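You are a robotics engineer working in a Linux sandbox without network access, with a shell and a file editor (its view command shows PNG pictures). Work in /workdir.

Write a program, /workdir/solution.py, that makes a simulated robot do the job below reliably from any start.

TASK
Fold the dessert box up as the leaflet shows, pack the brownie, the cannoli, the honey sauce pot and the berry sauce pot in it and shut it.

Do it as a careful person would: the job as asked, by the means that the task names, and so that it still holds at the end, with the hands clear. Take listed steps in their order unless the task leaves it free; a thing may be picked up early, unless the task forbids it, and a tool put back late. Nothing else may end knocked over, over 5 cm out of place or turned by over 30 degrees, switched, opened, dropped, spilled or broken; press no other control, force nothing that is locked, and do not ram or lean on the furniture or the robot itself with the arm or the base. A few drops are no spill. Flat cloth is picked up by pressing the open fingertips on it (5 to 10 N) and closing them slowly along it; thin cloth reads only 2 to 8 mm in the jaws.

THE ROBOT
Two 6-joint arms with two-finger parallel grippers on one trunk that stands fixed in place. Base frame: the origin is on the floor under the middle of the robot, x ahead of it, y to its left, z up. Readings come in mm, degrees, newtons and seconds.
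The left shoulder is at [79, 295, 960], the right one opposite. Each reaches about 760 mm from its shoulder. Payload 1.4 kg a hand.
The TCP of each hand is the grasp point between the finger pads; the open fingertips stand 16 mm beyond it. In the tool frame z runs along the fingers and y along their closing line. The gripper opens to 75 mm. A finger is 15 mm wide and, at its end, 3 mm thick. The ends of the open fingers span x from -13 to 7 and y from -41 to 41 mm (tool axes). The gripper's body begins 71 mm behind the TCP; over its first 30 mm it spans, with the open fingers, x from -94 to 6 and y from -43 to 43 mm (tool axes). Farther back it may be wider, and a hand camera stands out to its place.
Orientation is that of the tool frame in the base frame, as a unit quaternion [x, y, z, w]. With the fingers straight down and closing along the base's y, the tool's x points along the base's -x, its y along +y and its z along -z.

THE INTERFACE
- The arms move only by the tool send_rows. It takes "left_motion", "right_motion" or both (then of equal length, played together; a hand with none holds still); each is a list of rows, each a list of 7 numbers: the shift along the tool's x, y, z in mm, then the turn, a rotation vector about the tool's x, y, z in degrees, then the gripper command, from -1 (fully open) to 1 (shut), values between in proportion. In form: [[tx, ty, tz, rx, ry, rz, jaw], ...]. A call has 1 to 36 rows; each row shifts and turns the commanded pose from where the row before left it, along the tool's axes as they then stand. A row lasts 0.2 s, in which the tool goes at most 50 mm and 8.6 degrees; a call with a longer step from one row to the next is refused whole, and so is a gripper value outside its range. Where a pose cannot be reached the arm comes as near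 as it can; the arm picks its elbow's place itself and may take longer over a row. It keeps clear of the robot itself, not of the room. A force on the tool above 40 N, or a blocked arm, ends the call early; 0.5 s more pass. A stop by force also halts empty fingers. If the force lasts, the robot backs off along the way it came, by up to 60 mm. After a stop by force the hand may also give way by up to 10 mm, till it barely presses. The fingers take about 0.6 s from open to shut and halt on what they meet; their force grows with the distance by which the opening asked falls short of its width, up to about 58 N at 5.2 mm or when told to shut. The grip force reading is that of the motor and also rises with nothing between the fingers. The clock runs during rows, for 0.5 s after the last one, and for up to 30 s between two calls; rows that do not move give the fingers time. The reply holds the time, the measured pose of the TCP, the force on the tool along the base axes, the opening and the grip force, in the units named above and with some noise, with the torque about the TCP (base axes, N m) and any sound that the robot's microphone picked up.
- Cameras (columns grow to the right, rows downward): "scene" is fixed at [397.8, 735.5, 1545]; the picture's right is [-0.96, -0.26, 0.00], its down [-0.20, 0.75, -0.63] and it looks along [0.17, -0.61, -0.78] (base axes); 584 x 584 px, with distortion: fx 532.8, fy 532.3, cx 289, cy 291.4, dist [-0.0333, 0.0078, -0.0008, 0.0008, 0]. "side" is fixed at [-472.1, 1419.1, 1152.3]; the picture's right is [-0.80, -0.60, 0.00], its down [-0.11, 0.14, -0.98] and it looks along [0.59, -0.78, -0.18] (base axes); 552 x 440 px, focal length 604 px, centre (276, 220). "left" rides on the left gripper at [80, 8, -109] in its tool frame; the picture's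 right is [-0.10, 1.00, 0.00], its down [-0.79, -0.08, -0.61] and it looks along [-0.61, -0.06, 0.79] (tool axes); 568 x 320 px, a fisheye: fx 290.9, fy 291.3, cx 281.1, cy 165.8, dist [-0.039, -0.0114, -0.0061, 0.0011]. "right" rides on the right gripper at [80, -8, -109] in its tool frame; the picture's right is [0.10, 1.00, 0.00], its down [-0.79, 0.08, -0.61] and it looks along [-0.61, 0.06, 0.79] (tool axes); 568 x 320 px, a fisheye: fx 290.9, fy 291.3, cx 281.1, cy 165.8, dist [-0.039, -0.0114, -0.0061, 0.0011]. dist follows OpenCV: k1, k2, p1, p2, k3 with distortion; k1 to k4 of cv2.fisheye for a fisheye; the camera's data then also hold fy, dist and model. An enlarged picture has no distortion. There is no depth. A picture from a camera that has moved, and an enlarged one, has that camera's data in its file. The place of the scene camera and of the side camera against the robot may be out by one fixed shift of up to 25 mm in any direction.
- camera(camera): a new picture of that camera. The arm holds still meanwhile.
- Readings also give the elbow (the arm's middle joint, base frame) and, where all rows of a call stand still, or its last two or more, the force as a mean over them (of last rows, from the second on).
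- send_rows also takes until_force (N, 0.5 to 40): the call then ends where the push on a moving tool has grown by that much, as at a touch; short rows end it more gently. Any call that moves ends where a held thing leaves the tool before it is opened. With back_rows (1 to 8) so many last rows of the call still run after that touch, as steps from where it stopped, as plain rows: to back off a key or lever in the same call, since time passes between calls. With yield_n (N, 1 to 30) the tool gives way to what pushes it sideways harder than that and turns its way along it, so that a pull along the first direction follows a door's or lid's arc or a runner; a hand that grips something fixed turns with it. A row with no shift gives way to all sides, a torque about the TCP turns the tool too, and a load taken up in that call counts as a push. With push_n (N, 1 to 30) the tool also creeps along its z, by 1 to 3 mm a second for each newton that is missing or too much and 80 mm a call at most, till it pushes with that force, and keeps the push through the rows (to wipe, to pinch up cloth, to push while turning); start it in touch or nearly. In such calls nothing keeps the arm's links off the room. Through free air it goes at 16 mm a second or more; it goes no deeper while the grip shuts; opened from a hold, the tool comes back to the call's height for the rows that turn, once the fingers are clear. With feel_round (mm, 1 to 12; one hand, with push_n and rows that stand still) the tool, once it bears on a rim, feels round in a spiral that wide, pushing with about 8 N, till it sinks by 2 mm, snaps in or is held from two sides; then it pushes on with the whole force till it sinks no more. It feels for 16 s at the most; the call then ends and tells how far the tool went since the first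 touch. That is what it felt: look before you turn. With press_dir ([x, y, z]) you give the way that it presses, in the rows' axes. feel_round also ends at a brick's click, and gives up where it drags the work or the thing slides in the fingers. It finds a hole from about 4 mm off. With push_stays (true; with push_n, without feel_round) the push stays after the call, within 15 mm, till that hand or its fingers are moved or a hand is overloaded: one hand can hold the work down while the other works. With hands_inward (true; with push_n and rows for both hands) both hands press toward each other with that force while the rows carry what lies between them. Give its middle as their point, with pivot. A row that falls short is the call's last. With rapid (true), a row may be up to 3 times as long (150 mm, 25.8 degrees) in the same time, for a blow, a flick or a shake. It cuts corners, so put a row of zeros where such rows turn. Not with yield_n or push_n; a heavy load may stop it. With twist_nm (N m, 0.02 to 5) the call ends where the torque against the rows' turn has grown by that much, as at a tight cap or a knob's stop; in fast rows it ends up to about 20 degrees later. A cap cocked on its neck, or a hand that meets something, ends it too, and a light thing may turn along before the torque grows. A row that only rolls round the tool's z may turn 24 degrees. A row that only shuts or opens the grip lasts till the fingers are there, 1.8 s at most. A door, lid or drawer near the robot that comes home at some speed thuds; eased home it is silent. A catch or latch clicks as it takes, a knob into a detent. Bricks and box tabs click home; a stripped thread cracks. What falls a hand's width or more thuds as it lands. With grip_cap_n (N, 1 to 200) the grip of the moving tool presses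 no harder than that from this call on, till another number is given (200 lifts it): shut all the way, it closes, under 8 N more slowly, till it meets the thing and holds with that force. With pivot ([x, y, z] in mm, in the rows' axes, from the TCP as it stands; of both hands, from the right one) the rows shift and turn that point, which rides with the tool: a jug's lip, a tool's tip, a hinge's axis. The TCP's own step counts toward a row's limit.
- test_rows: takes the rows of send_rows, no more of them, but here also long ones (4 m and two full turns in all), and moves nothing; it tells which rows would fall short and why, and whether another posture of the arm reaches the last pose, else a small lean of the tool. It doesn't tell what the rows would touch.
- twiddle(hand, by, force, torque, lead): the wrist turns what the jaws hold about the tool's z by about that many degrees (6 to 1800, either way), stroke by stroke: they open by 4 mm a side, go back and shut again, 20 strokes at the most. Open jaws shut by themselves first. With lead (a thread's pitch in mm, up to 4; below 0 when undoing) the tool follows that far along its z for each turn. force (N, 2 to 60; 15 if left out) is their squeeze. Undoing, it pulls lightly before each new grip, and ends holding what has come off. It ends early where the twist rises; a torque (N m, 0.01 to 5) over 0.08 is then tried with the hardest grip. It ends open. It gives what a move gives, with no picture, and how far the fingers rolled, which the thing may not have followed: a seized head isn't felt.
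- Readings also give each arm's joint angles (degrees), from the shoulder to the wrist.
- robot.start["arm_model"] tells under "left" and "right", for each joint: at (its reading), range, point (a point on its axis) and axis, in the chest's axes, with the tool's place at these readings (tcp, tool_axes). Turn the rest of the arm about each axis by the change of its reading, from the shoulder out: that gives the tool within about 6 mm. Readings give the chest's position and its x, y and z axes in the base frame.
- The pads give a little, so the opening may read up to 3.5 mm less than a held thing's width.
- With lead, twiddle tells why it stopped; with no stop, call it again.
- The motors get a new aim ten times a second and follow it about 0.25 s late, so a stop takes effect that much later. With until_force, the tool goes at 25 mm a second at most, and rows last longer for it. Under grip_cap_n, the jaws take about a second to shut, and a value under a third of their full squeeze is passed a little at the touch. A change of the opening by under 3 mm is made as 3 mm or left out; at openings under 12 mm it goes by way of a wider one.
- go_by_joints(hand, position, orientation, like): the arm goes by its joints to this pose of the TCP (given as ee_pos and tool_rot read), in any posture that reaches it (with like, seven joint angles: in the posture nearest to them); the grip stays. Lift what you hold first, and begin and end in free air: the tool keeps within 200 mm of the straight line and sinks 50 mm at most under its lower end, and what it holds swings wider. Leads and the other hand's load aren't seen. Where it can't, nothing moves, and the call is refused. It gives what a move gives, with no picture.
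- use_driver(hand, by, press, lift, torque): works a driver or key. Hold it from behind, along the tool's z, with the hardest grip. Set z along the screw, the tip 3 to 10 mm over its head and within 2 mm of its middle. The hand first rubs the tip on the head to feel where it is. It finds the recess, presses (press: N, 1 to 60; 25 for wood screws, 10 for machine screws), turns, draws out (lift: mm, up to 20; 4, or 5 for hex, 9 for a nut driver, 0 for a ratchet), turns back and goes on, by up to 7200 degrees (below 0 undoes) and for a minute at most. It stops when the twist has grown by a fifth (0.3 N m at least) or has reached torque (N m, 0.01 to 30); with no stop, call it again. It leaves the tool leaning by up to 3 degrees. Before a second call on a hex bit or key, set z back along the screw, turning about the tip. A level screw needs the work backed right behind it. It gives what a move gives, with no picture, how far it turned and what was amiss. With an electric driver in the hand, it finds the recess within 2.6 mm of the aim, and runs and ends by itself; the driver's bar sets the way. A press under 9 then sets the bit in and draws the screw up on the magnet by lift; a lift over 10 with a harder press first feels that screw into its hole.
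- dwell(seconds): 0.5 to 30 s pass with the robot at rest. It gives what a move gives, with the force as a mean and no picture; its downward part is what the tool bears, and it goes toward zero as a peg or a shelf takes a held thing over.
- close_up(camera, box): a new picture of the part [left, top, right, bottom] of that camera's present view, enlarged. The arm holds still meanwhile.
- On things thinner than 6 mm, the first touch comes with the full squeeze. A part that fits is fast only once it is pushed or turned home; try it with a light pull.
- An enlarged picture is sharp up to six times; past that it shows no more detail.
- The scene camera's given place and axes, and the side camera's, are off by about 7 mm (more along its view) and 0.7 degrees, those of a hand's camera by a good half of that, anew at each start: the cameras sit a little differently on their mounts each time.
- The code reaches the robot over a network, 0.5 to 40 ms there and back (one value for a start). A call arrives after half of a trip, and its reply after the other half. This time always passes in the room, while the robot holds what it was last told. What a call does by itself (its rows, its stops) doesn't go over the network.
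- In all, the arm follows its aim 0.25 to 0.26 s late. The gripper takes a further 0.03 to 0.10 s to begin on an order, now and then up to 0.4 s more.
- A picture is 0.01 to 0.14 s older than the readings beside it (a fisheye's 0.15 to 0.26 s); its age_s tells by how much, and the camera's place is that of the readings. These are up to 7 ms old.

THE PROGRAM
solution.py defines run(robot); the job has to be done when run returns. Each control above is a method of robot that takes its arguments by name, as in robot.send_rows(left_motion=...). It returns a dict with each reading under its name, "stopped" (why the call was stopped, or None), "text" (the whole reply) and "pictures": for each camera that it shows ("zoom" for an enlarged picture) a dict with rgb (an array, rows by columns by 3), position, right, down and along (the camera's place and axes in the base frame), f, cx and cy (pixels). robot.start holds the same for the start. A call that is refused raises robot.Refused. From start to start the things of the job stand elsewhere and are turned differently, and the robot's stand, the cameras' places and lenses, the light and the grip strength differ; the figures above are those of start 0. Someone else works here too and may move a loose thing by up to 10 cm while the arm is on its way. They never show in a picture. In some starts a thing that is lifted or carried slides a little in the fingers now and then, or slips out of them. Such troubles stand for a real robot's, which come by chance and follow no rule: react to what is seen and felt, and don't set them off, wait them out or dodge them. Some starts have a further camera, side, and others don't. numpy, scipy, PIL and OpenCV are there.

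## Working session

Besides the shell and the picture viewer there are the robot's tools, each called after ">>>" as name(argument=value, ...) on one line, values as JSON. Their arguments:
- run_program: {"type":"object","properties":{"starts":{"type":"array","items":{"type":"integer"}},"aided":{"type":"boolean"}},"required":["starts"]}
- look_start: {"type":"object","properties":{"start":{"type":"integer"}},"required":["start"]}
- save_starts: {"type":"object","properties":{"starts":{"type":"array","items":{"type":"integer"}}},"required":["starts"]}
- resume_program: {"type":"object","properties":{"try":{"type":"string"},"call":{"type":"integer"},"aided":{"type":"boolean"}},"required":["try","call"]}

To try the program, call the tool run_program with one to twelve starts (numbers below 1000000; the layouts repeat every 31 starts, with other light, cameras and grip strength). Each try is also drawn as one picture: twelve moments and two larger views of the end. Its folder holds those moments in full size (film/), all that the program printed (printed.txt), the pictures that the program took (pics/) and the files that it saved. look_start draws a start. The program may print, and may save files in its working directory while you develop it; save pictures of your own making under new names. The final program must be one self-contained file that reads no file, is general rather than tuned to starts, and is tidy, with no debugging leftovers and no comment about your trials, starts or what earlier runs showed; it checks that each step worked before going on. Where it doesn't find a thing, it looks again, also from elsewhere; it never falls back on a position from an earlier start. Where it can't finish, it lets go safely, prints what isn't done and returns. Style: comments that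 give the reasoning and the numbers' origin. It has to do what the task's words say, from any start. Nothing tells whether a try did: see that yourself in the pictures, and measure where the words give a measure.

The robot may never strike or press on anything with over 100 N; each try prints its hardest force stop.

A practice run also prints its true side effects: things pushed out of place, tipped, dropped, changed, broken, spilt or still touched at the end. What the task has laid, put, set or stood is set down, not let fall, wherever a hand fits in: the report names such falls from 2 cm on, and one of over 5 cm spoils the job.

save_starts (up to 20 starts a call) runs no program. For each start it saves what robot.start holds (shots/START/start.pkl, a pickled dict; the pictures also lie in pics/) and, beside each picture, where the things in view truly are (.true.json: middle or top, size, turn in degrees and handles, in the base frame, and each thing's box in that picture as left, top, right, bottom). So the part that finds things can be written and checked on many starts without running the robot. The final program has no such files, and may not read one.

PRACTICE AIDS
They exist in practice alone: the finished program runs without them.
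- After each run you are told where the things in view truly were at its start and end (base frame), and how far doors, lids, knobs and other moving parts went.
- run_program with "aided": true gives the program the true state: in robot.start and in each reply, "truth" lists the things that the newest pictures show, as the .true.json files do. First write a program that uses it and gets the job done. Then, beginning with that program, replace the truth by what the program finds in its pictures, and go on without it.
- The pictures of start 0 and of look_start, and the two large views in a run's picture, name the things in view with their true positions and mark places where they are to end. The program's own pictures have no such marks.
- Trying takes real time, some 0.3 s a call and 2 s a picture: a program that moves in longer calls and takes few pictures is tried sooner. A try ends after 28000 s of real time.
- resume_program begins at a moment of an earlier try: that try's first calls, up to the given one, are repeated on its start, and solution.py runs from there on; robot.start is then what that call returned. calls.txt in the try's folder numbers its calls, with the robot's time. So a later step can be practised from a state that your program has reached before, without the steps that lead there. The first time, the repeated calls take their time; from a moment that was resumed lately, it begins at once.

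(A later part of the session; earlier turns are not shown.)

```bash
cd /workdir; cat dev/c1_box.py dev/c5_see.py
```

```text
# ---------------------------------------------------------------- the box

# Box frame: origin on the table under the middle of the floor, x towards the lid, y to the left.
# All measures of the blank are taken from enlarged pictures of it.

def mirrored(half):
    return half + [(x, -y) for x, y in half[::-1]]


# Each panel: its parent, a point of its crease, the way it lies from there, its outline when flat.
PANELS = {'floor': (None, None, None, mirrored([(-64, 103), (64, 103)])),
          'front': ('floor', (-64, 0), -X, mirrored([(-129.5, 100), (-64, 100)])),
          'back': ('floor', (64, 0), X, mirrored([(64, 100), (128, 100)])),
          'lid': ('back', (128, 0), X, mirrored([(128, 92.5), (254, 92.5)])),
          'flap': ('lid', (254, 0), X, mirrored([(254, 88), (292, 88), (314.8, 65.3)]))}
for name, s in SIDES.items():
    ear = [(68, 100), (70.3, 160.8), (112.4, 160.8), (126.5, 135.6), (127.7, 100)]
    for key, parent, crease, outline in (
            ('front ear', 'front', 100, [(-x, y) for x, y in ear]), ('back ear', 'back', 100, ear),
            ('outer', 'floor', 103, [(-66, 103), (-66, 168), (66, 168), (66, 103)]),
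            ('top', name + ' outer', 168, [(-62, 168), (-62, 175), (62, 175), (62, 168)]),
            ('inner', name + ' top', 175, [(-61.4, 175), (-59.4, 239.4), (59.4, 239.4), (61.4, 175)]),
            ('wing', 'lid', 92, [(133, 92), (139.6, 111.9), (151.5, 125.7), (185.1, 148), (226.7, 148), (249, 92)])):
        PANELS[name + ' ' + key] = parent, (0, s * crease), s * Y, [(x, s * y) for x, y in outline]


def edge_points(line, step):
    """Evenly spread points along a line of corners, and the direction to the left of it at each."""
    points, normals = [], []
    for a, b in zip(np.array(line[:-1], float), np.array(line[1:], float)):
        n, t = max(1, int(np.linalg.norm(b - a) / step)), unit(b - a)
        points += [(*a + (b - a) * (i + 0.5) / n, CARD / 2) for i in range(n)]
        normals += [(-t[1], t[0], 0)] * n
    return np.array(points), np.array(normals)


EDGES = {name: edge_points(outline + outline[:1], 10) for name, (*_, outline) in PANELS.items()}


class Box:
    """The box: its place on the table and the angle of each crease (0 flat, 90 folded)."""

    def __init__(self, place, angles=None):
        self.place = np.array(place, float)     # x, y, yaw
        self.p, self.R = np.array([*place[:2], TABLE]), rot(Z, place[2])
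        self.angles = dict(angles or dict.fromkeys(PANELS, 0.0))
        self.frames = {'floor': (self.R, self.p)}

    def __call__(self, points):
        return np.asarray(points, float) @ self.R.T + self.p

    def local(self, points):
        return (np.asarray(points, float) - self.p) @ self.R

    def at(self, place):
        return Box(place, self.angles)

    def folded(self, angles):
        return Box(self.place, {**self.angles, **angles})

    def frame(self, name):
        """Turn and shift that take a point of the flat blank to its place on this panel."""
        if name not in self.frames:
            parent, crease, outward, _ = PANELS[name]
            R, t = self.frame(parent)
            crease, fold = np.array([*crease, CARD / 2]), rot(cross(outward, Z), self.angles[name])
            self.frames[name] = R @ fold, t + R @ (crease - fold @ crease)
        return self.frames[name]

    def outline(self):
        """The corners of all panels and points between them."""
        return np.vstack([self.on(name, EDGES[name][0]) for name in PANELS])

    def on(self, name, point):
        R, t = self.frame(name)
        return np.asarray(point, float) @ R.T + t

    def pose(self, point, R, gap, finger=None, force=(0, 0, 0), jaw=None):
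        """A step of a path, from the box frame: the point is that of the fingertip that lies
        towards `finger` (else the middle), which presses with `force`."""
        point, force = np.asarray(point, float), np.asarray(force, float)
        offset = np.zeros(3) if finger is None else R[:, 1] * np.sign(R[:, 1] @ finger) * gap / 2
        return (self(point - offset), self.R @ R, gap if jaw is None else jaw,
                np.r_[self.R @ force, self.R @ cross(offset, force)])

    def tip(self, arm, finger=None):
        """Where that fingertip is read to be, in the box frame."""
        p, R = arm.pose()
        side = 0 if finger is None else np.sign(R[:, 1] @ self.R @ finger)
        return self.local(p + side * R[:, 1] * arm.width / 2)

    def distance(self, points, names):
        """Distance of each point from the nearest of these panels."""
        best = np.full(len(points), np.inf)
        for name in names:
            R, t = self.frame(name)
            flat, a = (points - t) @ R, np.array(PANELS[name][3], float)
            edge, to = np.roll(a, -1, 0) - a, flat[:, None, :2] - a
            along = np.clip((to * edge).sum(2) / (edge * edge).sum(1), 0, 1)
            beside = np.linalg.norm(to - along[..., None] * edge, axis=2).min(1)
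            side = edge[:, 0] * to[..., 1] - edge[:, 1] * to[..., 0]
            beside[(side >= 0).all(1) | (side <= 0).all(1)] = 0
            best = np.minimum(best, np.hypot(beside, flat[:, 2] - CARD / 2) - CARD / 2)
        return best


# ---------------------------------------------------------------- looking

class Looker(Planner):
    """Takes the pictures, and keeps the knowledge of the box up to date."""

    def __init__(self, robot):
        super().__init__(robot)
        self.fixed = {name: View(robot.start['pictures'][name]) for name in ('scene', 'side') if name in robot.start['pictures']}
        self.mounts = {}    # of each fixed camera: how its true place differs from the given one
        self.parting = {}   # of each camera: the tint between card and table

    def enlarged(self, name, middle, half):
        """A picture from a fixed camera of what lies within `half` of a point."""
        whole = self.fixed[name]
        pixel, size = whole.project(middle), np.array(whole.rgb.shape[1::-1])
        half = half * whole.f[0] / np.linalg.norm(middle - whole.p) * size / size[0]
        corners = np.r_[np.clip(pixel - half, 0, size - 40), np.clip(pixel + half, 40, size)]
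        view = View(self.robot.close_up(camera=name, box=corners.tolist())['pictures']['zoom'])
        if name in self.mounts:
            shift, W = self.mounts[name]
            view.p, view.R = view.p + shift, W @ view.R
        view.name = name
        return view

    def viewpoints(self, arm, count=6):
        """Postures, as unlike as can be, from which the hand's camera sees the blank."""
        rng, box = np.random.default_rng(0), self.box
        heading, options = azimuth(box.p - arm.points[0]), []
        for _ in range(300):
            R = rot(Z, heading) @ turn([rng.uniform(-30, 30), rng.uniform(-40, 15), 0]) @ rot(Z, rng.uniform(-85, 85)) @ DOWN
            sight = R @ arm.mount[1][:, 2]
            camera = box([rng.uniform(-40, 80), rng.uniform(-100, 100), 0]) - sight * rng.uniform(260, 330)
            p = camera - R @ arm.mount[0]
            if p[2] > TABLE + 90 and camera[2] > TABLE + 130 and 230 < p[0] < box.p[0] + 120 and sight[2] < -0.55:
                q = arm.solve(p, R, arm.goal)
                if q is not None and arm.room(q) > 8 and Sweep(arm, [(q, 75, NO_FORCE)]).to_room(None, 45) > 20:
                    options.append(q)
        chosen = sorted(options, key=lambda q: np.abs(q - arm.goal).max())[:1]
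        while len(chosen) < min(count, len(options)):
            chosen.append(max(options, key=lambda q: min(np.linalg.norm((q - c) * [1, 1, 1, 1, 1, 0.6]) for c in chosen)))
        return chosen

    def survey(self, arm):
        """Pictures of the blank from this hand, by which the arm is calibrated."""
        views, postures = [], self.viewpoints(arm)
        while postures:
            q = postures.pop(int(np.argmin([np.abs(q - arm.goal).max() for q in postures])))
            self.swing(arm, [q], wait=2)
            view = self.look(arm)
            if fit_camera(view, self.box, (40, 25, 16, 8, 4, 3) if len(views) < 2 else (12, 6, 3)):
                views.append(view)
                left_over = calibrate(arm, views, self.box)
        self.swing(arm, [arm.solve(*parked(arm), arm.goal)])
        if len(views) < 4 or left_over > 2.5:
            raise Failed('the %s arm is not calibrated' % arm.name)
        return views

    def look_round(self):
        """Find the blank, calibrate arms and cameras against it, and map the table."""
        first = [self.look(arm) for arm in self.arms]
        self.move({arm: [parked(arm)] for arm in self.arms}, 240)
        scene = View(self.robot.camera(camera='scene')['pictures']['scene'])
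        self.box = find_blank(first + [scene])
        if self.box is None:
            raise Failed('the blank is not in sight')
        views = {arm: self.survey(arm) for arm in self.arms[::-1]}
        # The first guess of the blank's place is some cm out, which both arms' errors have taken up.
        for _ in range(2):
            errors = np.mean([arm.errors for arm in self.arms], 0)
            xy = (self.box.p - MIDDLE - errors[6:9]) @ rot(Z, errors[11]) + MIDDLE
            self.box = Box((*xy[:2], self.box.place[2] - errors[11]))
            for arm in self.arms:
                calibrate(arm, views[arm], self.box)
        seen = [view for arm in self.arms for view in views[arm]]
        for view in seen:
            view.p, view.R = camera_place(view, view.arm.errors)
        self.parting = {arm.name: np.median([view.parting for view in views[arm]]) for arm in self.arms}
        self.mounts = {}
        for name in self.fixed:
            view = self.enlarged(name, self.box([90, 0, 0]), 330)
            p, R = view.p, view.R
            if fit_camera(view, self.box, (50, 30, 16, 8, 4, 3), (15, 0.7)):
                self.mounts[name], self.parting[name] = (view.p - p, view.R @ R.T), view.parting
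        if 'scene' in self.mounts:
            shift, W = self.mounts['scene']
            scene.p, scene.R, scene.parting = scene.p + shift, W @ scene.R, self.parting['scene']
            seen.append(scene)
        self.table = Table(np.any([sort_colours(from_above(view), view.parting)[0] for view in seen], 0), self.box)

    def watch(self, arm, point, distance, around=0, dip=48):
        """A picture of a point from this hand, from about that far round from the side of the arm's
        base and that steeply. The point comes to lie between the tips of the open fingers."""
        def path(option):
            heading, down, roll = option
            sight = rot(Z, heading) @ rot(Y, down) @ X
            R = rot(sight, roll) @ leaning(heading, 57 - down)
            return [(point - distance * sight - R @ arm.mount[0], R, 75, NO_FORCE)]
        heading = azimuth(point - arm.points[0]) + around
        options = [(abs(a) / 8 + abs(d) / 5 + abs(roll) / 15, (heading + a, dip + d, roll))
                   for a in (0, -20, 20, -40, 40) for d in (0, 12, 24) for roll in (0, -30, 30)]
        plan = self.choose(arm, options, path, resting(self.other(arm)), [self.box])
        if plan.score < 0:
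            return None
        self.travel(arm, path(plan.option)[0], wait=2)
        return self.look(arm)

    def sense(self, creases=()):
        raise NotImplementedError

    def find(self, name, hand=False):
        raise NotImplementedError
```

```bash
cd /workdir; head -c 29000 dev/c6_job.py
```

```text
# ---------------------------------------------------------------- the job

# Where the arms reach the box best (x, y, yaw), from scanning their joints' room over the table.
# The search for a place begins there.
FOR_BACK = 385, 146, 50
FOR_FLAP = {'right': (420, 215, -4), 'left': (410, 90, 10)}
FOR_ROLL = {'right': (410, 130, 5), 'left': (410, 90, 10)}
FOR_PACKING = 415, 70, 15
FOR_SHUTTING = 435, 110, -20
UPPER = ['lid', 'flap', 'left wing', 'right wing']


class Job(Looker):

    def __init__(self, robot):
        super().__init__(robot)
        self.locked, self.packed, self.wares = set(), set(), {}

    # ------------------------------------------------------------ trying, and trying again

    def until(self, done, attempt, creases, tries=4):
        """Make attempts till `done` holds; after each, look at the creases that it may have changed."""
        for _ in range(tries):
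            if done():
                return
            try:
                attempt()
            except Failed as why:
                print('trying again:', why)
                self.free_hands()
            self.sense(creases)
        if not done():
            raise Failed('it did not take in %d tries' % tries)

    def folds(self, crease, least):
        return lambda: self.box.angles[crease] >= least

    def expect(self, angles):
        self.box = self.box.folded(angles)

    def free_hands(self):
        """Draw back each hand that does not hold the box."""
        if self.grip and self.grip.arm.width < 1:
            self.grip = None
        for arm in self.arms:
            near = resting(arm).to_box(self.box) < 20 or arm.pose()[0][2] < TABLE + 60
            if near and not (self.grip and self.grip.arm is arm):
                arm.load = arm.load[:0]
                try:
                    self.let_go(arm, min(75, arm.width + 20) if arm.width > 1 else 0)
                except Failed as why:
                    print('drawing back:', why)

    def best(self, plan):
        if plan.score < -25:
            raise Failed('no posture keeps clear')
        return plan.option

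    def beside(self, arm):
        return resting(self.other(arm))

    # ------------------------------------------------------------ holding and sliding the box

    def take(self, grip):
        arm, (above, around, shut) = grip.arm, grip.approach(self.box)
        self.park(self.other(arm))
        self.travel(arm, above)
        self.move({arm: [around]}, 120)
        self.settle(arm, 4)
        self.move({arm: [shut]}, 60, wait=3, grip_cap_n=200)
        if not (1 < arm.width < 7 if grip.wall == 'front' else 6 < arm.width < 15):
            raise Failed('the pinch on the %s wall is %.0f mm wide' % (grip.wall, arm.width))
        self.grip = grip
        self.move({arm: [grip.pose(self.box, min(90, self.box.angles['front'] + 24), 3), grip.pose(self.box, 90, 4)]}, 100)
        self.expect({'front': 90})

    def release(self):
        """Let go of the box. A front wall that will spring back is first eased part of the way."""
        grip, self.grip, loose = self.grip, None, not self.locked
        if grip:
            def path(angle):
                return [grip.pose(self.box, angle, 3), drawn_back(grip.pose(self.box, angle), 50)]
            eased = loose and grip.height > 10 and self.choose(grip.arm, [(0, 65), (6, 78), (12, 90)], path).option
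            self.move({grip.arm: path(eased)[:1] if eased else [grip.pose(self.box)]}, 100)
            self.let_go(grip.arm, 50 if loose else 38)
            self.expect({'front': 46 if loose else 90})
            self.sense(['front'])

    def carry(self, way):
        grip = self.grip
        self.park(self.other(grip.arm))
        self.move({grip.arm: [grip.pose(box, 90, 1) for box in way]}, 100, wait=1, grip_cap_n=200)
        self.box = way[-1].folded({'front': 90})

    def plan_fetch(self, options, way):
        """The best of these grips of one hand for sliding the box along a way."""
        def path(grip):
            return ((grip.approach(self.box) if grip is not self.grip else []) + [grip.pose(box) for box in way[::2]]
                    + [drawn_back(grip.pose(way[-1]), 50)])
        return self.choose(options[0][1].arm, options, path)

    def bring(self, place):
        """Slide the box to a place with whichever hand can, and let go. A wrist turns only so far,
        so a long way may take several grips."""
        for _ in range(4):
            if np.abs(place - self.box.place).max() < 1:
                break
            whole = self.route(place)

            def best_leg(choices):
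                plans = [(self.plan_fetch(options, way), way) for way in (whole, whole[:7], whole[:5], whole[:3]) for options in choices]
                return max(plans, key=lambda pair: min(pair[0].score, 5) + pair[0].score / 10 + 3 * len(pair[1]))
            plan, way = best_leg([[(0, self.grip)]]) if self.grip else (None, None)
            if not plan or plan.score < -20:
                self.release()
                plan, way = best_leg([grips(arm, 'front') for arm in self.arms])
                self.take(self.best(plan))
            self.carry(way)
            self.release()
            if way is whole:
                break
        self.release()

    def arrange(self, liked, work, holder=None, wall='front', angle=90):
        """Get the box to a place where `work(box, beside)` finds a good plan. There it is pressed
        on the table by the holder's pinch, or left to stand."""
        kept = self.grip if self.grip and (self.grip.arm, self.grip.wall) == (holder, wall) else None

        def rate(box):
            def held(grip):
                return [grip.pose(box, 90, 20)] + ([] if kept else [grip.approach(box)[1], grip.pose(box, lift=55)])
            if kept:
                hold = self.choose(holder, [(0, kept)], held)
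                return min(hold.score, work(box, hold.sweep).score) if hold.score > -30 else hold.score, kept
            plan = work(box, None)
            if not holder or plan.score < -30:
                return plan.score, None
            hold = self.choose(holder, grips(holder, wall), held, plan.sweep, [box], UPPER)
            return min(plan.score, hold.score), hold.option
        place, grip = self.site(np.array(liked), rate)
        if not holder:
            return self.bring(place)
        if not kept:
            self.release()
            if self.plan_fetch([(0, grip)], self.route(place)).score < 0:
                self.bring(place)
            self.take(grip)
        far = np.abs(place - self.box.place).max() > 1
        if far:
            self.carry(self.route(place))
        if far or not kept or abs(self.box.angles['front'] - angle) > 5 or not holder.force.any():
            self.move({holder: [grip.pose(self.box, angle, 19)]}, 60, wait=1)
            self.sense()

    # ------------------------------------------------------------ front wall and back wall

    def plan_stroke(self, arm, box, out, thumbs, top):
        options = [(i + abs(along) / 5, (np.array(thumb), (side, along)))
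                   for i, thumb in enumerate(thumbs) for side in (1, -1) for along in (0, -10, 10, -20, 20)]
        return self.choose(arm, options, lambda o: stroke_path(box, out, o[0], top, o[1]))

    def curl(self, arm, out, option, top, squeezes, closed):
        """Raise a panel that lies flat, stroke by stroke: squeeze its edge, roll the hand, open and
        roll back. The squeeze begins light, so that the card does not buckle or slide."""
        box, (thumb, posture) = self.box, option
        at = partial(stroke, box, out, posture)
        self.travel(arm, at(thumb + 45 * Z, -3, 75))
        aim = thumb.copy()
        for height in (14, 4):
            self.move({arm: [at(aim + height * Z, -3, 75)]}, 70)
            aim[:2] -= 0.8 * (box.tip(arm, -out) - thumb)[:2]
        self.move({arm: [at(aim, -3, 75, 4), at(aim, -3, 75, 21)]}, 40)
        thumb = np.array([*box.tip(arm, -out)[:2], CARD])
        for count, squeeze in enumerate(squeezes):
            press = 21 if squeeze < 20 else 17      # with a hard squeeze's share, the robot would feel 40 N
            self.move({arm: [at(thumb, -3, arm.width - 5, press, 0)]}, 60, wait=4, grip_cap_n=squeeze)
            if arm.width < closed and count == 0:
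                raise Failed('the finger has missed the edge of the card')
            if arm.width > closed:
                self.move({arm: [at(thumb, top, arm.width, press, 0)]}, 65, wait=2)
            if arm.width < closed or count + 1 == len(squeezes):
                return partial(at, thumb)
            # The opening thumb bumps down, so the hand eases off first.
            self.move({arm: [at(thumb, top, arm.width, 13, 0), at(thumb, top, arm.width, 13, 75),
                             at(thumb, -3, min(75, arm.width + 12), 15, 75)]}, 85)

    def raise_front(self):
        """Curl the front wall up till the jaws pinch it; it stays at about 46 degrees."""
        thumbs = [(-60, y, CARD) for y in (55, 35, -40)]
        plans = {arm: self.plan_stroke(arm, self.box, -X, thumbs, 38) for arm in self.arms}
        arm = max(self.arms, key=lambda arm: plans[arm].score + 3 * arm.side)
        thumb, (side, along) = option = self.best(plans[arm])
        self.curl(arm, -X, option, 38, (10, 14, 20, 20, 20, 24, 24), 10)
        if not 1 < arm.width < 10:
            raise Failed('the front wall has not come up')
        self.grip = Grip(arm, 'front', side, -along, thumb[1], 4)
        self.box = self.grip.locate(self.box).folded({'front': 90})
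        self.move({arm: [self.grip.pose(self.box, 90, 6)]}, 60, wait=2, grip_cap_n=40)

    def plan_flap(self, box):
        return self.plan_stroke(self.left, box, X, [(248, 40, CARD), (248, 10, CARD)], 48)

    def plan_back(self, box):
        """Plans of the left hand for swinging and bending the back wall, and of the right for holding."""
        towards = azimuth(box([20, -190, 0]) - self.right.points[0]) - box.place[2]
        options = [(i + tilt / 20 + abs(aside) / 35, (point, towards + aside, tilt, roll))
                   for i, point in enumerate([(20, -190), (20, -215), (45, -205), (-15, -185)])
                   for tilt, aside in [*product((15, 28), (0, -35, 35)), (40, 0), (50, 0)] for roll in (0, -45, 45, -90, 90)]
        hold = partial(self.choose, self.right, options, partial(hold_path, box), panels=UPPER + ['back'],
                       boxes=[box.folded({'back': a, 'flap': 65}) for a in range(80, 161, 16)])
        roughly = follow(self.right, hold_path(box, ((20, -200), towards, 35, 0)))
        beside = roughly and Sweep(self.right, roughly)
        leans = (0, -10, 10, -20, 20, -30)
        swing = self.choose(self.left, [(abs(a) / 10, (k, a)) for k in (1, -1) for a in leans],
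                            lambda o: sum(swing_parts(box, o), [])[1::2], beside)
        over = self.choose(self.left, [(abs(a) / 10 + abs(t - 10) / 10, (k, a, t)) for k in (1, -1) for a in leans for t in (10, 0, 20)],
                           lambda o: ends(over_parts(box.folded({'back': 45}), o))[:-1], beside)
        work = together(swing, over)
        return work, hold(work.sweep) if work.score > -30 else work

    def arrange_for_back(self):
        def work(box, _):
            plans = [self.plan_flap(box)] if box.angles['flap'] < 50 else []
            if not plans or plans[0].score > -30:
                plans += self.plan_back(box)
            return min(plans, key=lambda plan: plan.score)
        self.arrange(FOR_BACK, work)

    def raise_flap(self):
        """The back wall has no free edge to take it by, so the tuck flap is creased now, as a handle."""
        self.arrange_for_back()
        arm = self.left
        at = self.curl(arm, X, self.best(self.plan_flap(self.box)), 48, (10, 11, 14, 14, 16, 18), 22)
        self.dwell(3)
        self.move({arm: [at(48, arm.width, 21, 60), at(20, 60, 12), at(10, 60)]}, 100)
        p, R = arm.true(arm.goal)[:2]
        self.move({arm: [(p + 85 * Z, R, 70)]}, 150)
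        self.expect({'flap': 66})

    def raise_back(self):
        """The right hand holds the blank down by its side flap; the left bends the back wall to 160."""
        self.arrange_for_back()
        left, right, box = *self.arms, self.box
        work, hold = self.plan_back(box)
        (swing, over), (above, press) = self.best(work), hold_path(box, self.best(hold))
        self.travel(right, above)
        self.move({right: [(press[0] + 14 * Z, press[1], 0)]}, 120)
        p = press[0] - 0.8 * (right.pose()[0] - press[0]) * [1, 1, 0]      # make up for what the soft joints missed
        self.move({right: [(p, press[1], 0), (p, *press[1:])]}, 50)
        if box.angles['back'] < 30:
            above, around, pinch, up, down = swing_parts(box, swing)
            self.travel(left, above[0])
            self.move({left: around}, 100)
            self.move({left: pinch}, 60, wait=3, grip_cap_n=200)
            if not 1 < left.width < 7:
                raise Failed('the pinch has missed the tuck flap')
            self.move({left: up}, 150)
            self.dwell(3)
            self.move({left: down}, 170)
            self.let_go(left, 60, 75)
            self.expect({'back': 44, 'flap': 62})
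            self.sense(['back', 'flap'])
        parts = over_parts(self.box, over)
        self.travel(left, parts[0][0])
        self.move({left: parts[1] + parts[2]}, 150)
        self.push(left, parts[3:8], 120, 18)
        self.dwell(13)
        self.move({left: parts[8]}, 150)
        self.let_go(right, 0, 60)
        self.expect({'back': 100, 'left back ear': -42, 'right back ear': -42})

    # ------------------------------------------------------------ the side walls

    def holder(self, arm):
        """The hand and the wall that hold the box while this arm works on its own side."""
        return self.other(arm), 'front' if arm is self.right else 'right'

    def plan_ear(self, arm, wall, box, beside):
        if wall == 'front':
            options = [(abs(roll) / 30 + abs(last + 80) / 10, (-65, last, tilt, roll, roll + more))
                       for roll in (0, 30, -30, 60) for more in (30, 0) for tilt in (25, 35) for last in (-80, -60)]
        else:
            options = enumerate([(-80, -20, 50, 90, 90), (-80, -20, 58, 90, 60), (-80, -35, 58, 90, 90), (-80, -20, 50, 90, 60),
                                 (-80, 0, 50, 90, 30), (-65, -20, 50, 90, 60)])
        box = box.folded({'front': 85})
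        return self.choose(arm, options, lambda o: ends(ear_parts(box, arm, wall, o))[:-2], beside, [box], UPPER + ['back'])

    def plan_sweep(self, arm, box, beside):
        options = [(abs(abs(a) - 10) / 10, (k, a)) for k in (1, -1) for a in (0, 10, -10, 20, -20, 30, -30)]

        def path(option):
            parts = sweep_parts(box, arm, option)
            return [parts[1][0]] + ends(parts)[:-1]
        return self.choose(arm, options, path, beside, [box.folded({'back': 88})], UPPER)

    def arrange_for_flap(self, arm, angle):
        def work(box, beside):
            plans = [self.plan_sweep(arm, box, beside)]
            for wall in ('back', 'front'):
                if plans[-1].score > -30 and box.angles['%s %s ear' % (arm.name, wall)] < 75:
                    plans.append(self.plan_ear(arm, wall, box, beside))
            return together(*plans)
        self.arrange(FOR_FLAP[arm.name], work, *self.holder(arm), angle)

    def fold_ear(self, arm, wall):
        """A loose front wall is held at 85 meanwhile: upright, its ear would wedge on the side flap."""
        self.arrange_for_flap(arm, 90 if self.locked else 85)
        above, behind, *push, away = ear_parts(self.box, arm, wall, self.best(self.plan_ear(arm, wall, self.box, self.beside(arm))))
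        self.travel(arm, above[0])
        self.move({arm: behind}, 150)
        self.settle(arm, 4)
        self.push(arm, push, 100, 5)
        self.dwell(9)
        self.move({arm: away}, 200)
        self.expect({'%s %s ear' % (arm.name, wall): 92})

    def lift_side(self, arm):
        """The holder tips the box, so that a fingertip gets under the side flap. A loose front wall
        leans out at first, which lifts its ear off the flap; then its edge stops the flap upright."""
        self.arrange_for_flap(arm, 91 if self.locked else 85)
        grip, box, leant = self.grip, self.box, 91 if self.locked else 80
        option, before = self.best(self.plan_sweep(arm, box, self.beside(arm))), grip.locate(box).place
        parts = sweep_parts(box, arm, option)
        self.travel(arm, parts[0][0])
        self.move({grip.arm: [grip.pose(box, 91, lift=lift) for lift in (0, 25, 55)]}, 80)
        self.move({arm: parts[1]}, 100)
        self.move({grip.arm: [grip.pose(box, 91, lift=25), grip.pose(box, leant, 2), grip.pose(box, leant, 19)], arm: parts[2]}, 70, wait=1)
        self.box = box.at(box.place + grip.locate(box).place - before)
        parts = sweep_parts(self.box, arm, option)
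        self.push(arm, parts[3:5], 120, 6)
        self.move({grip.arm: [grip.pose(box, 91, 19)]}, 100)
        self.push(arm, parts[5:8], 120, 10)
        self.dwell(3)
        self.move({arm: parts[8]}, 170)
        self.expect({'front': 90, arm.name + ' outer': 48, arm.name + ' top': 52, arm.name + ' inner': 6})

    def plan_roll(self, arm, box, beside):
        options = [(abs(a - 35) / 8 + abs(t - 30) / 10 + abs(x) / 10, (a, t, x)) for a in (35, 45) for t in (20, 30, 40) for x in (0, -10)]
        return self.choose(arm, options, lambda o: ends(roll_parts(box, arm, o)) + [palm(box, arm, 95, 24, -6, 9)],
                           beside, [box.folded({'back': 90})], UPPER)

    def roll_side(self, arm):
        """Roll the inner wall down and press on the fold: its two tabs click home at about 25 N."""
        self.arrange(FOR_ROLL[arm.name], partial(self.plan_roll, arm), *self.holder(arm), 90 if self.locked else 94)
        box, name, self.clicks = self.box, arm.name, 0
        parts = roll_parts(box, arm, self.best(self.plan_roll(arm, box, self.beside(arm))))
        self.travel(arm, parts[0][0])
        self.move({arm: parts[1]}, 120, grip_cap_n=200)
        self.push(arm, parts[2:4], 120, 12)
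        self.move({arm: parts[4]}, 50, persist=True)
        for _ in range(4):      # the tabs scrape over the floor; lifting a little between squeezes frees them
            self.move({arm: parts[5]}, 60, wait=3, persist=True)
            if arm.width < 11.5:
                break
        else:
            raise Failed('the inner wall has jammed')
        p, R = arm.pose()
        on = partial(palm, box, arm, arm.side * box.local(p + R @ [6, 0, -45])[1])
        try:
            # The tabs are over their slots only while the jaws are shut, but then the pads' friction
            # takes up much of the push. So the jaws open a little and shut again under the load.
            self.move({arm: [on(4, -3, 0), on(26, -4, 0)]}, 45, wait=3, grip_cap_n=8)
            for force, squeeze in ((27, 8), (29, 12), (31, 8), (31, 18)):
                if self.clicks < 2:
                    self.move({arm: [on(force, -4, 14)]}, 45, wait=2, grip_cap_n=squeeze)
                if self.clicks < 2:
                    self.move({arm: [on(force, -4, 0)]}, 45, wait=6)
            p, R = on(0, 0, 34)[:2]
            self.move({arm: [on(0, 0, 34, 5), (p - 85 * R[:, 2] + 15 * Z, R, 34)]}, 150)
        finally:
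            if self.clicks >= 2:
                self.locked.add(name)
                self.expect({name + ' ' + part: 90 for part in ('outer', 'top', 'inner', 'front ear', 'back ear')})

    def fold_side(self, arm):
        """An ear that stands out by more than 15 degrees wedges the side flap down."""
        name = arm.name
        flap = [name + ' outer', name + ' top', name + ' inner']

        def attempt():
            angles = self.box.angles
            if angles[flap[0]] > 28 and sum(angles[crease] for crease in flap) > 75:
                return self.roll_side(arm)
            for wall in ('back', 'front'):
                if angles['%s %s ear' % (name, wall)] < 75:
                    return self.fold_ear(arm, wall)
            self.lift_side(arm)
        self.until(lambda: name in self.locked, attempt, flap + [name + ' back ear', name + ' front ear', 'back'], 10)

    # ------------------------------------------------------------ packing

    def plan_lean(self, box, beside):
        options = [(abs(towards + 55) / 10 + abs(tilt - 65) / 10, (towards, tilt, roll))
                   for towards in (-55, -45, -65) for tilt in (65, 55, 75) for roll in (0, 30, -30)]
        return self.choose(self.left, options, lambda o: ends(lean_parts(box, o)), beside, [box.folded({'lid': -32})], ['left top', 'left wing', 'flap'])

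    def lean_lid(self):
        """The tuck flap hangs over the box, in the way of the wrist; so the lid is leant back for packing."""
        arm = self.left
        self.arrange(FOR_ROLL['left'], self.plan_lean, *self.holder(arm))
        parts = lean_parts(self.box, self.best(self.plan_lean(self.box, self.beside(arm))))
        self.travel(arm, parts[0][0])
        self.move({arm: parts[1]}, 120)
        self.push(arm, parts[2:5], 80, 8)
        self.dwell(5)
        self.move({arm: parts[5]}, 120)
        self.expect({'lid': -18})

    def plan_packing(self, box, _):
        plans = []
        for name in WARES.keys() - self.packed:
            plans += [self.choose(self.right, [(0, 15)], lambda tilt: pack_path(box, name, tilt, WARES[name].width + 10), None, [box], UPPER),
                      self.plan_pick(name, *self.wares[name], box)]
        return min(plans, key=lambda plan: plan.score)

    def plan_pick(self, name, foot, yaw, box):
        """Tilted much as the thing will be set down. The cannoli's long side and a side of the
        brownie lie along `heading`."""
        arm, away = self.right, azimuth(foot - self.right.points[0])
        if name == 'cannoli':
            options = [(abs(lean + 16) / 5 + abs(tilt - 12) / 10, (heading, tilt, lean))
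                       for heading in (yaw, yaw + 180) for lean in (-8, -16, -24, -30) for tilt in (0, 12, 24)]
        elif name == 'brownie':
            options = [(abs(tilt - 32) / 4, (yaw + 90 * k, tilt, 0)) for k in range(4) for tilt in (24, 32, 40)]
        else:
            options = [(abs(tilt - 17) / 4 + abs(aside) / 30, (away + aside, tilt, 0))
                       for aside in (0, -30, 30, -60, 60, -90, 90) for tilt in (7, 17, 27, 35)]
        return self.choose(arm, options, lambda o: [clasp(foot + up * Z, *o, 70) for up in (75, 0)], None, [box], things=False)

    def pack(self, name):
        arm, ware = self.right, WARES[name]
        if not self.packed or self.grip:
            self.wares = {name: self.find(name) for name in WARES.keys() - self.packed}
            self.arrange(FOR_PACKING, self.plan_packing)
        gap, (foot, yaw) = 46 if name == 'cannoli' else 70, self.find(name)
        self.park(self.left)
        for _ in range(4):      # till the thing is seen, from close by, where the hand has come for it
            option, before = self.best(self.plan_pick(name, foot, yaw, self.box)), (foot, yaw)
            self.travel(arm, clasp(foot + 75 * Z, *option, gap))
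            foot, yaw = self.find(name, arm)
            if np.linalg.norm(foot - before[0]) < 15:
                break
        turned = (yaw - before[1] + 45) % 90 - 45 if 'pot' not in name else 0
        at = lambda up, gap: clasp(foot + up * Z, option[0] + turned, *option[1:], gap)
        self.move({arm: [at(45, gap), at(24, gap)]}, 120)
        self.settle(arm)
        self.move({arm: [at(4, gap)]}, 60)
        self.settle(arm)
        self.move({arm: [at(0, gap)]}, 30)
        self.move({arm: [at(0, 0)]}, wait=9, grip_cap_n=ware.squeeze)
        width = arm.width
        if not ware.width - 9 < width < ware.width + 9:
            raise Failed('the jaws are %.0f mm wide on the %s' % (width, name))
        arm.load = np.array([(x * (ware.length - ware.width) / 2, 0, -6, ware.width / 2) for x in (-1, 0, 1)])
        self.move({arm: [at(80, 0)]}, 100)
        above, *way, low, down = pack_path(self.box, name, option[1], 0)
        self.travel(arm, above)
        self.settle(arm)
        self.move({arm: way}, 80)
        self.settle(arm)
        self.move({arm: [low]}, 50)
        self.settle(arm)
        self.move({arm: [down, (down[0] - 2 * Z, *down[1:])]}, 25, wait=1)
        if arm.width < width - 6:
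            raise Failed('the %s has slipped out' % name)
        arm.load = arm.load[:0]
        self.packed.add(name)
        self.move({arm: [(down[0] + up * Z, down[1], width + 11) for up in (-1.5, -1, -0.5, 0)]}, 25, wait=1)
        self.move({arm: [(p, R, width + 11) for p, R, *_ in [(down[0] + 25 * Z, down[1]), *way, above]]}, 90)

    # ------------------------------------------------------------ the lid

    def plan_wing(self, arm, box, beside):
        options = [(abs(tilt - 70) / 8 + abs(aside) / 8, (tilt, aside)) for tilt in (70, 62, 78) for aside in (15, 0, -15)]
        return self.choose(arm, options, lambda o: ends(wing_parts(box, arm, o)), beside, [box], ['flap'])

    def fold_wing(self, arm):
        self.arrange(FOR_ROLL['left'] if arm is self.left else FOR_SHUTTING, partial(self.plan_wing, arm), *self.holder(arm))
        parts = wing_parts(self.box, arm, self.best(self.plan_wing(arm, self.box, self.beside(arm))))
        self.travel(arm, parts[0][0])
        self.move({arm: parts[1]}, 120)
        self.settle(arm, 3)
        self.push(arm, parts[2:6], 100, 10)
        self.move({arm: parts[6]}, 80, wait=3, grip_cap_n=200)
        self.move({arm: parts[7]}, 60)
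        self.dwell(6)
        self.move({arm: parts[8]}, 120)
        self.expect({arm.name + ' wing': 102, 'lid': 0})

    def plan_lower(self, box):
        return self.choose(self.left, [(abs(a + 30) / 10, a) for a in (-15, -30, -45)], lambda a: ends(lower_parts(box, a)))

    def plan_shut(self, box):
        """Plans of the left hand for the flap, and of the right for backing the box."""
        work = self.choose(self.left, [(abs(a + 20) / 10, (k, a)) for k in (1, -1) for a in (-15, -30)], lambda o: ends(shut_parts(box, o)))
        if work.score < -30:
            return work, work
        options = [(abs(towards - 105) / 15 + abs(tilt - 45) / 15 + abs(roll + 45) / 45, (towards, tilt, roll))
                   for towards in (90, 75, 105) for tilt in (30, 45, 60) for roll in (0, 45, -45)]
        return work, self.choose(self.right, options, lambda o: [back_stop(box, o, 25, up=38), back_stop(box, o, 15), back_stop(box, o, 0, 5)],
                                 Sweep(self.left, work.sweep.steps[1:10]), [box], ['lid', 'right wing', 'right outer'])

    def arrange_for_lid(self):
        def work(box, _):
            plans = [self.plan_lower(box)] if box.angles['lid'] < 28 else []
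            return min(plans + list(self.plan_shut(box.folded({'lid': max(38, box.angles['lid'])}))), key=lambda plan: plan.score)
        self.arrange(FOR_SHUTTING, work)

    def lower_lid(self):
        self.arrange_for_lid()
        arm = self.left
        above, over, down, away = lower_parts(self.box, self.best(self.plan_lower(self.box)))
        self.park(self.right)
        self.travel(arm, above[0])
        self.move({arm: over}, 100)
        self.settle(arm, 3)
        self.move({arm: down}, 60)
        self.dwell(4)
        self.move({arm: away}, 80)
        self.expect({'lid': 38, 'flap': 68})

    def shut_lid(self):
        left, right, box = *self.arms, self.box
        work, stop = self.plan_shut(box)
        parts, behind = shut_parts(box, self.best(work)), partial(back_stop, box, self.best(stop))
        self.travel(right, behind(25, up=38))
        self.move({right: [behind(15)]}, 100)
        self.settle(right, 3)
        self.move({right: [behind(4)]}, 50)
        self.travel(left, parts[0][0])
        self.move({left: parts[1]}, 100)
        self.settle(left)
        onward, extra = box.R @ rot(-Y, 62) @ X, np.zeros(6)
        for part, force in zip(parts[2:9], (0.5, 2.5, 5, 5, 5, 5, 5)):
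            self.move({left: [(*step[:3], step[3] + extra) for step in part], right: [behind(0, force)]}, 50, wait=1)
            extra[:3] += 0.6 * onward * (left.missing() @ onward)
        self.move({left: parts[9], right: [behind(), behind(12)]}, 50)
        self.move({left: parts[10]}, 50)
        self.dwell(5)
        self.move({left: parts[11]}, 80)
        self.move({right: [behind(25, up=38)]}, 100)
        self.expect({'lid': 90, 'flap': 90, 'left wing': 92, 'right wing': 92})

    # ------------------------------------------------------------ all of it

    def steps(self):
        """What is to be done, in order: each as its name and a function."""
        def step(done, attempt, *creases):
            return partial(self.until, done, attempt, creases)
        yield 'finding the blank', step(lambda: self.table, self.look_round)
        yield 'the front wall', step(self.
```

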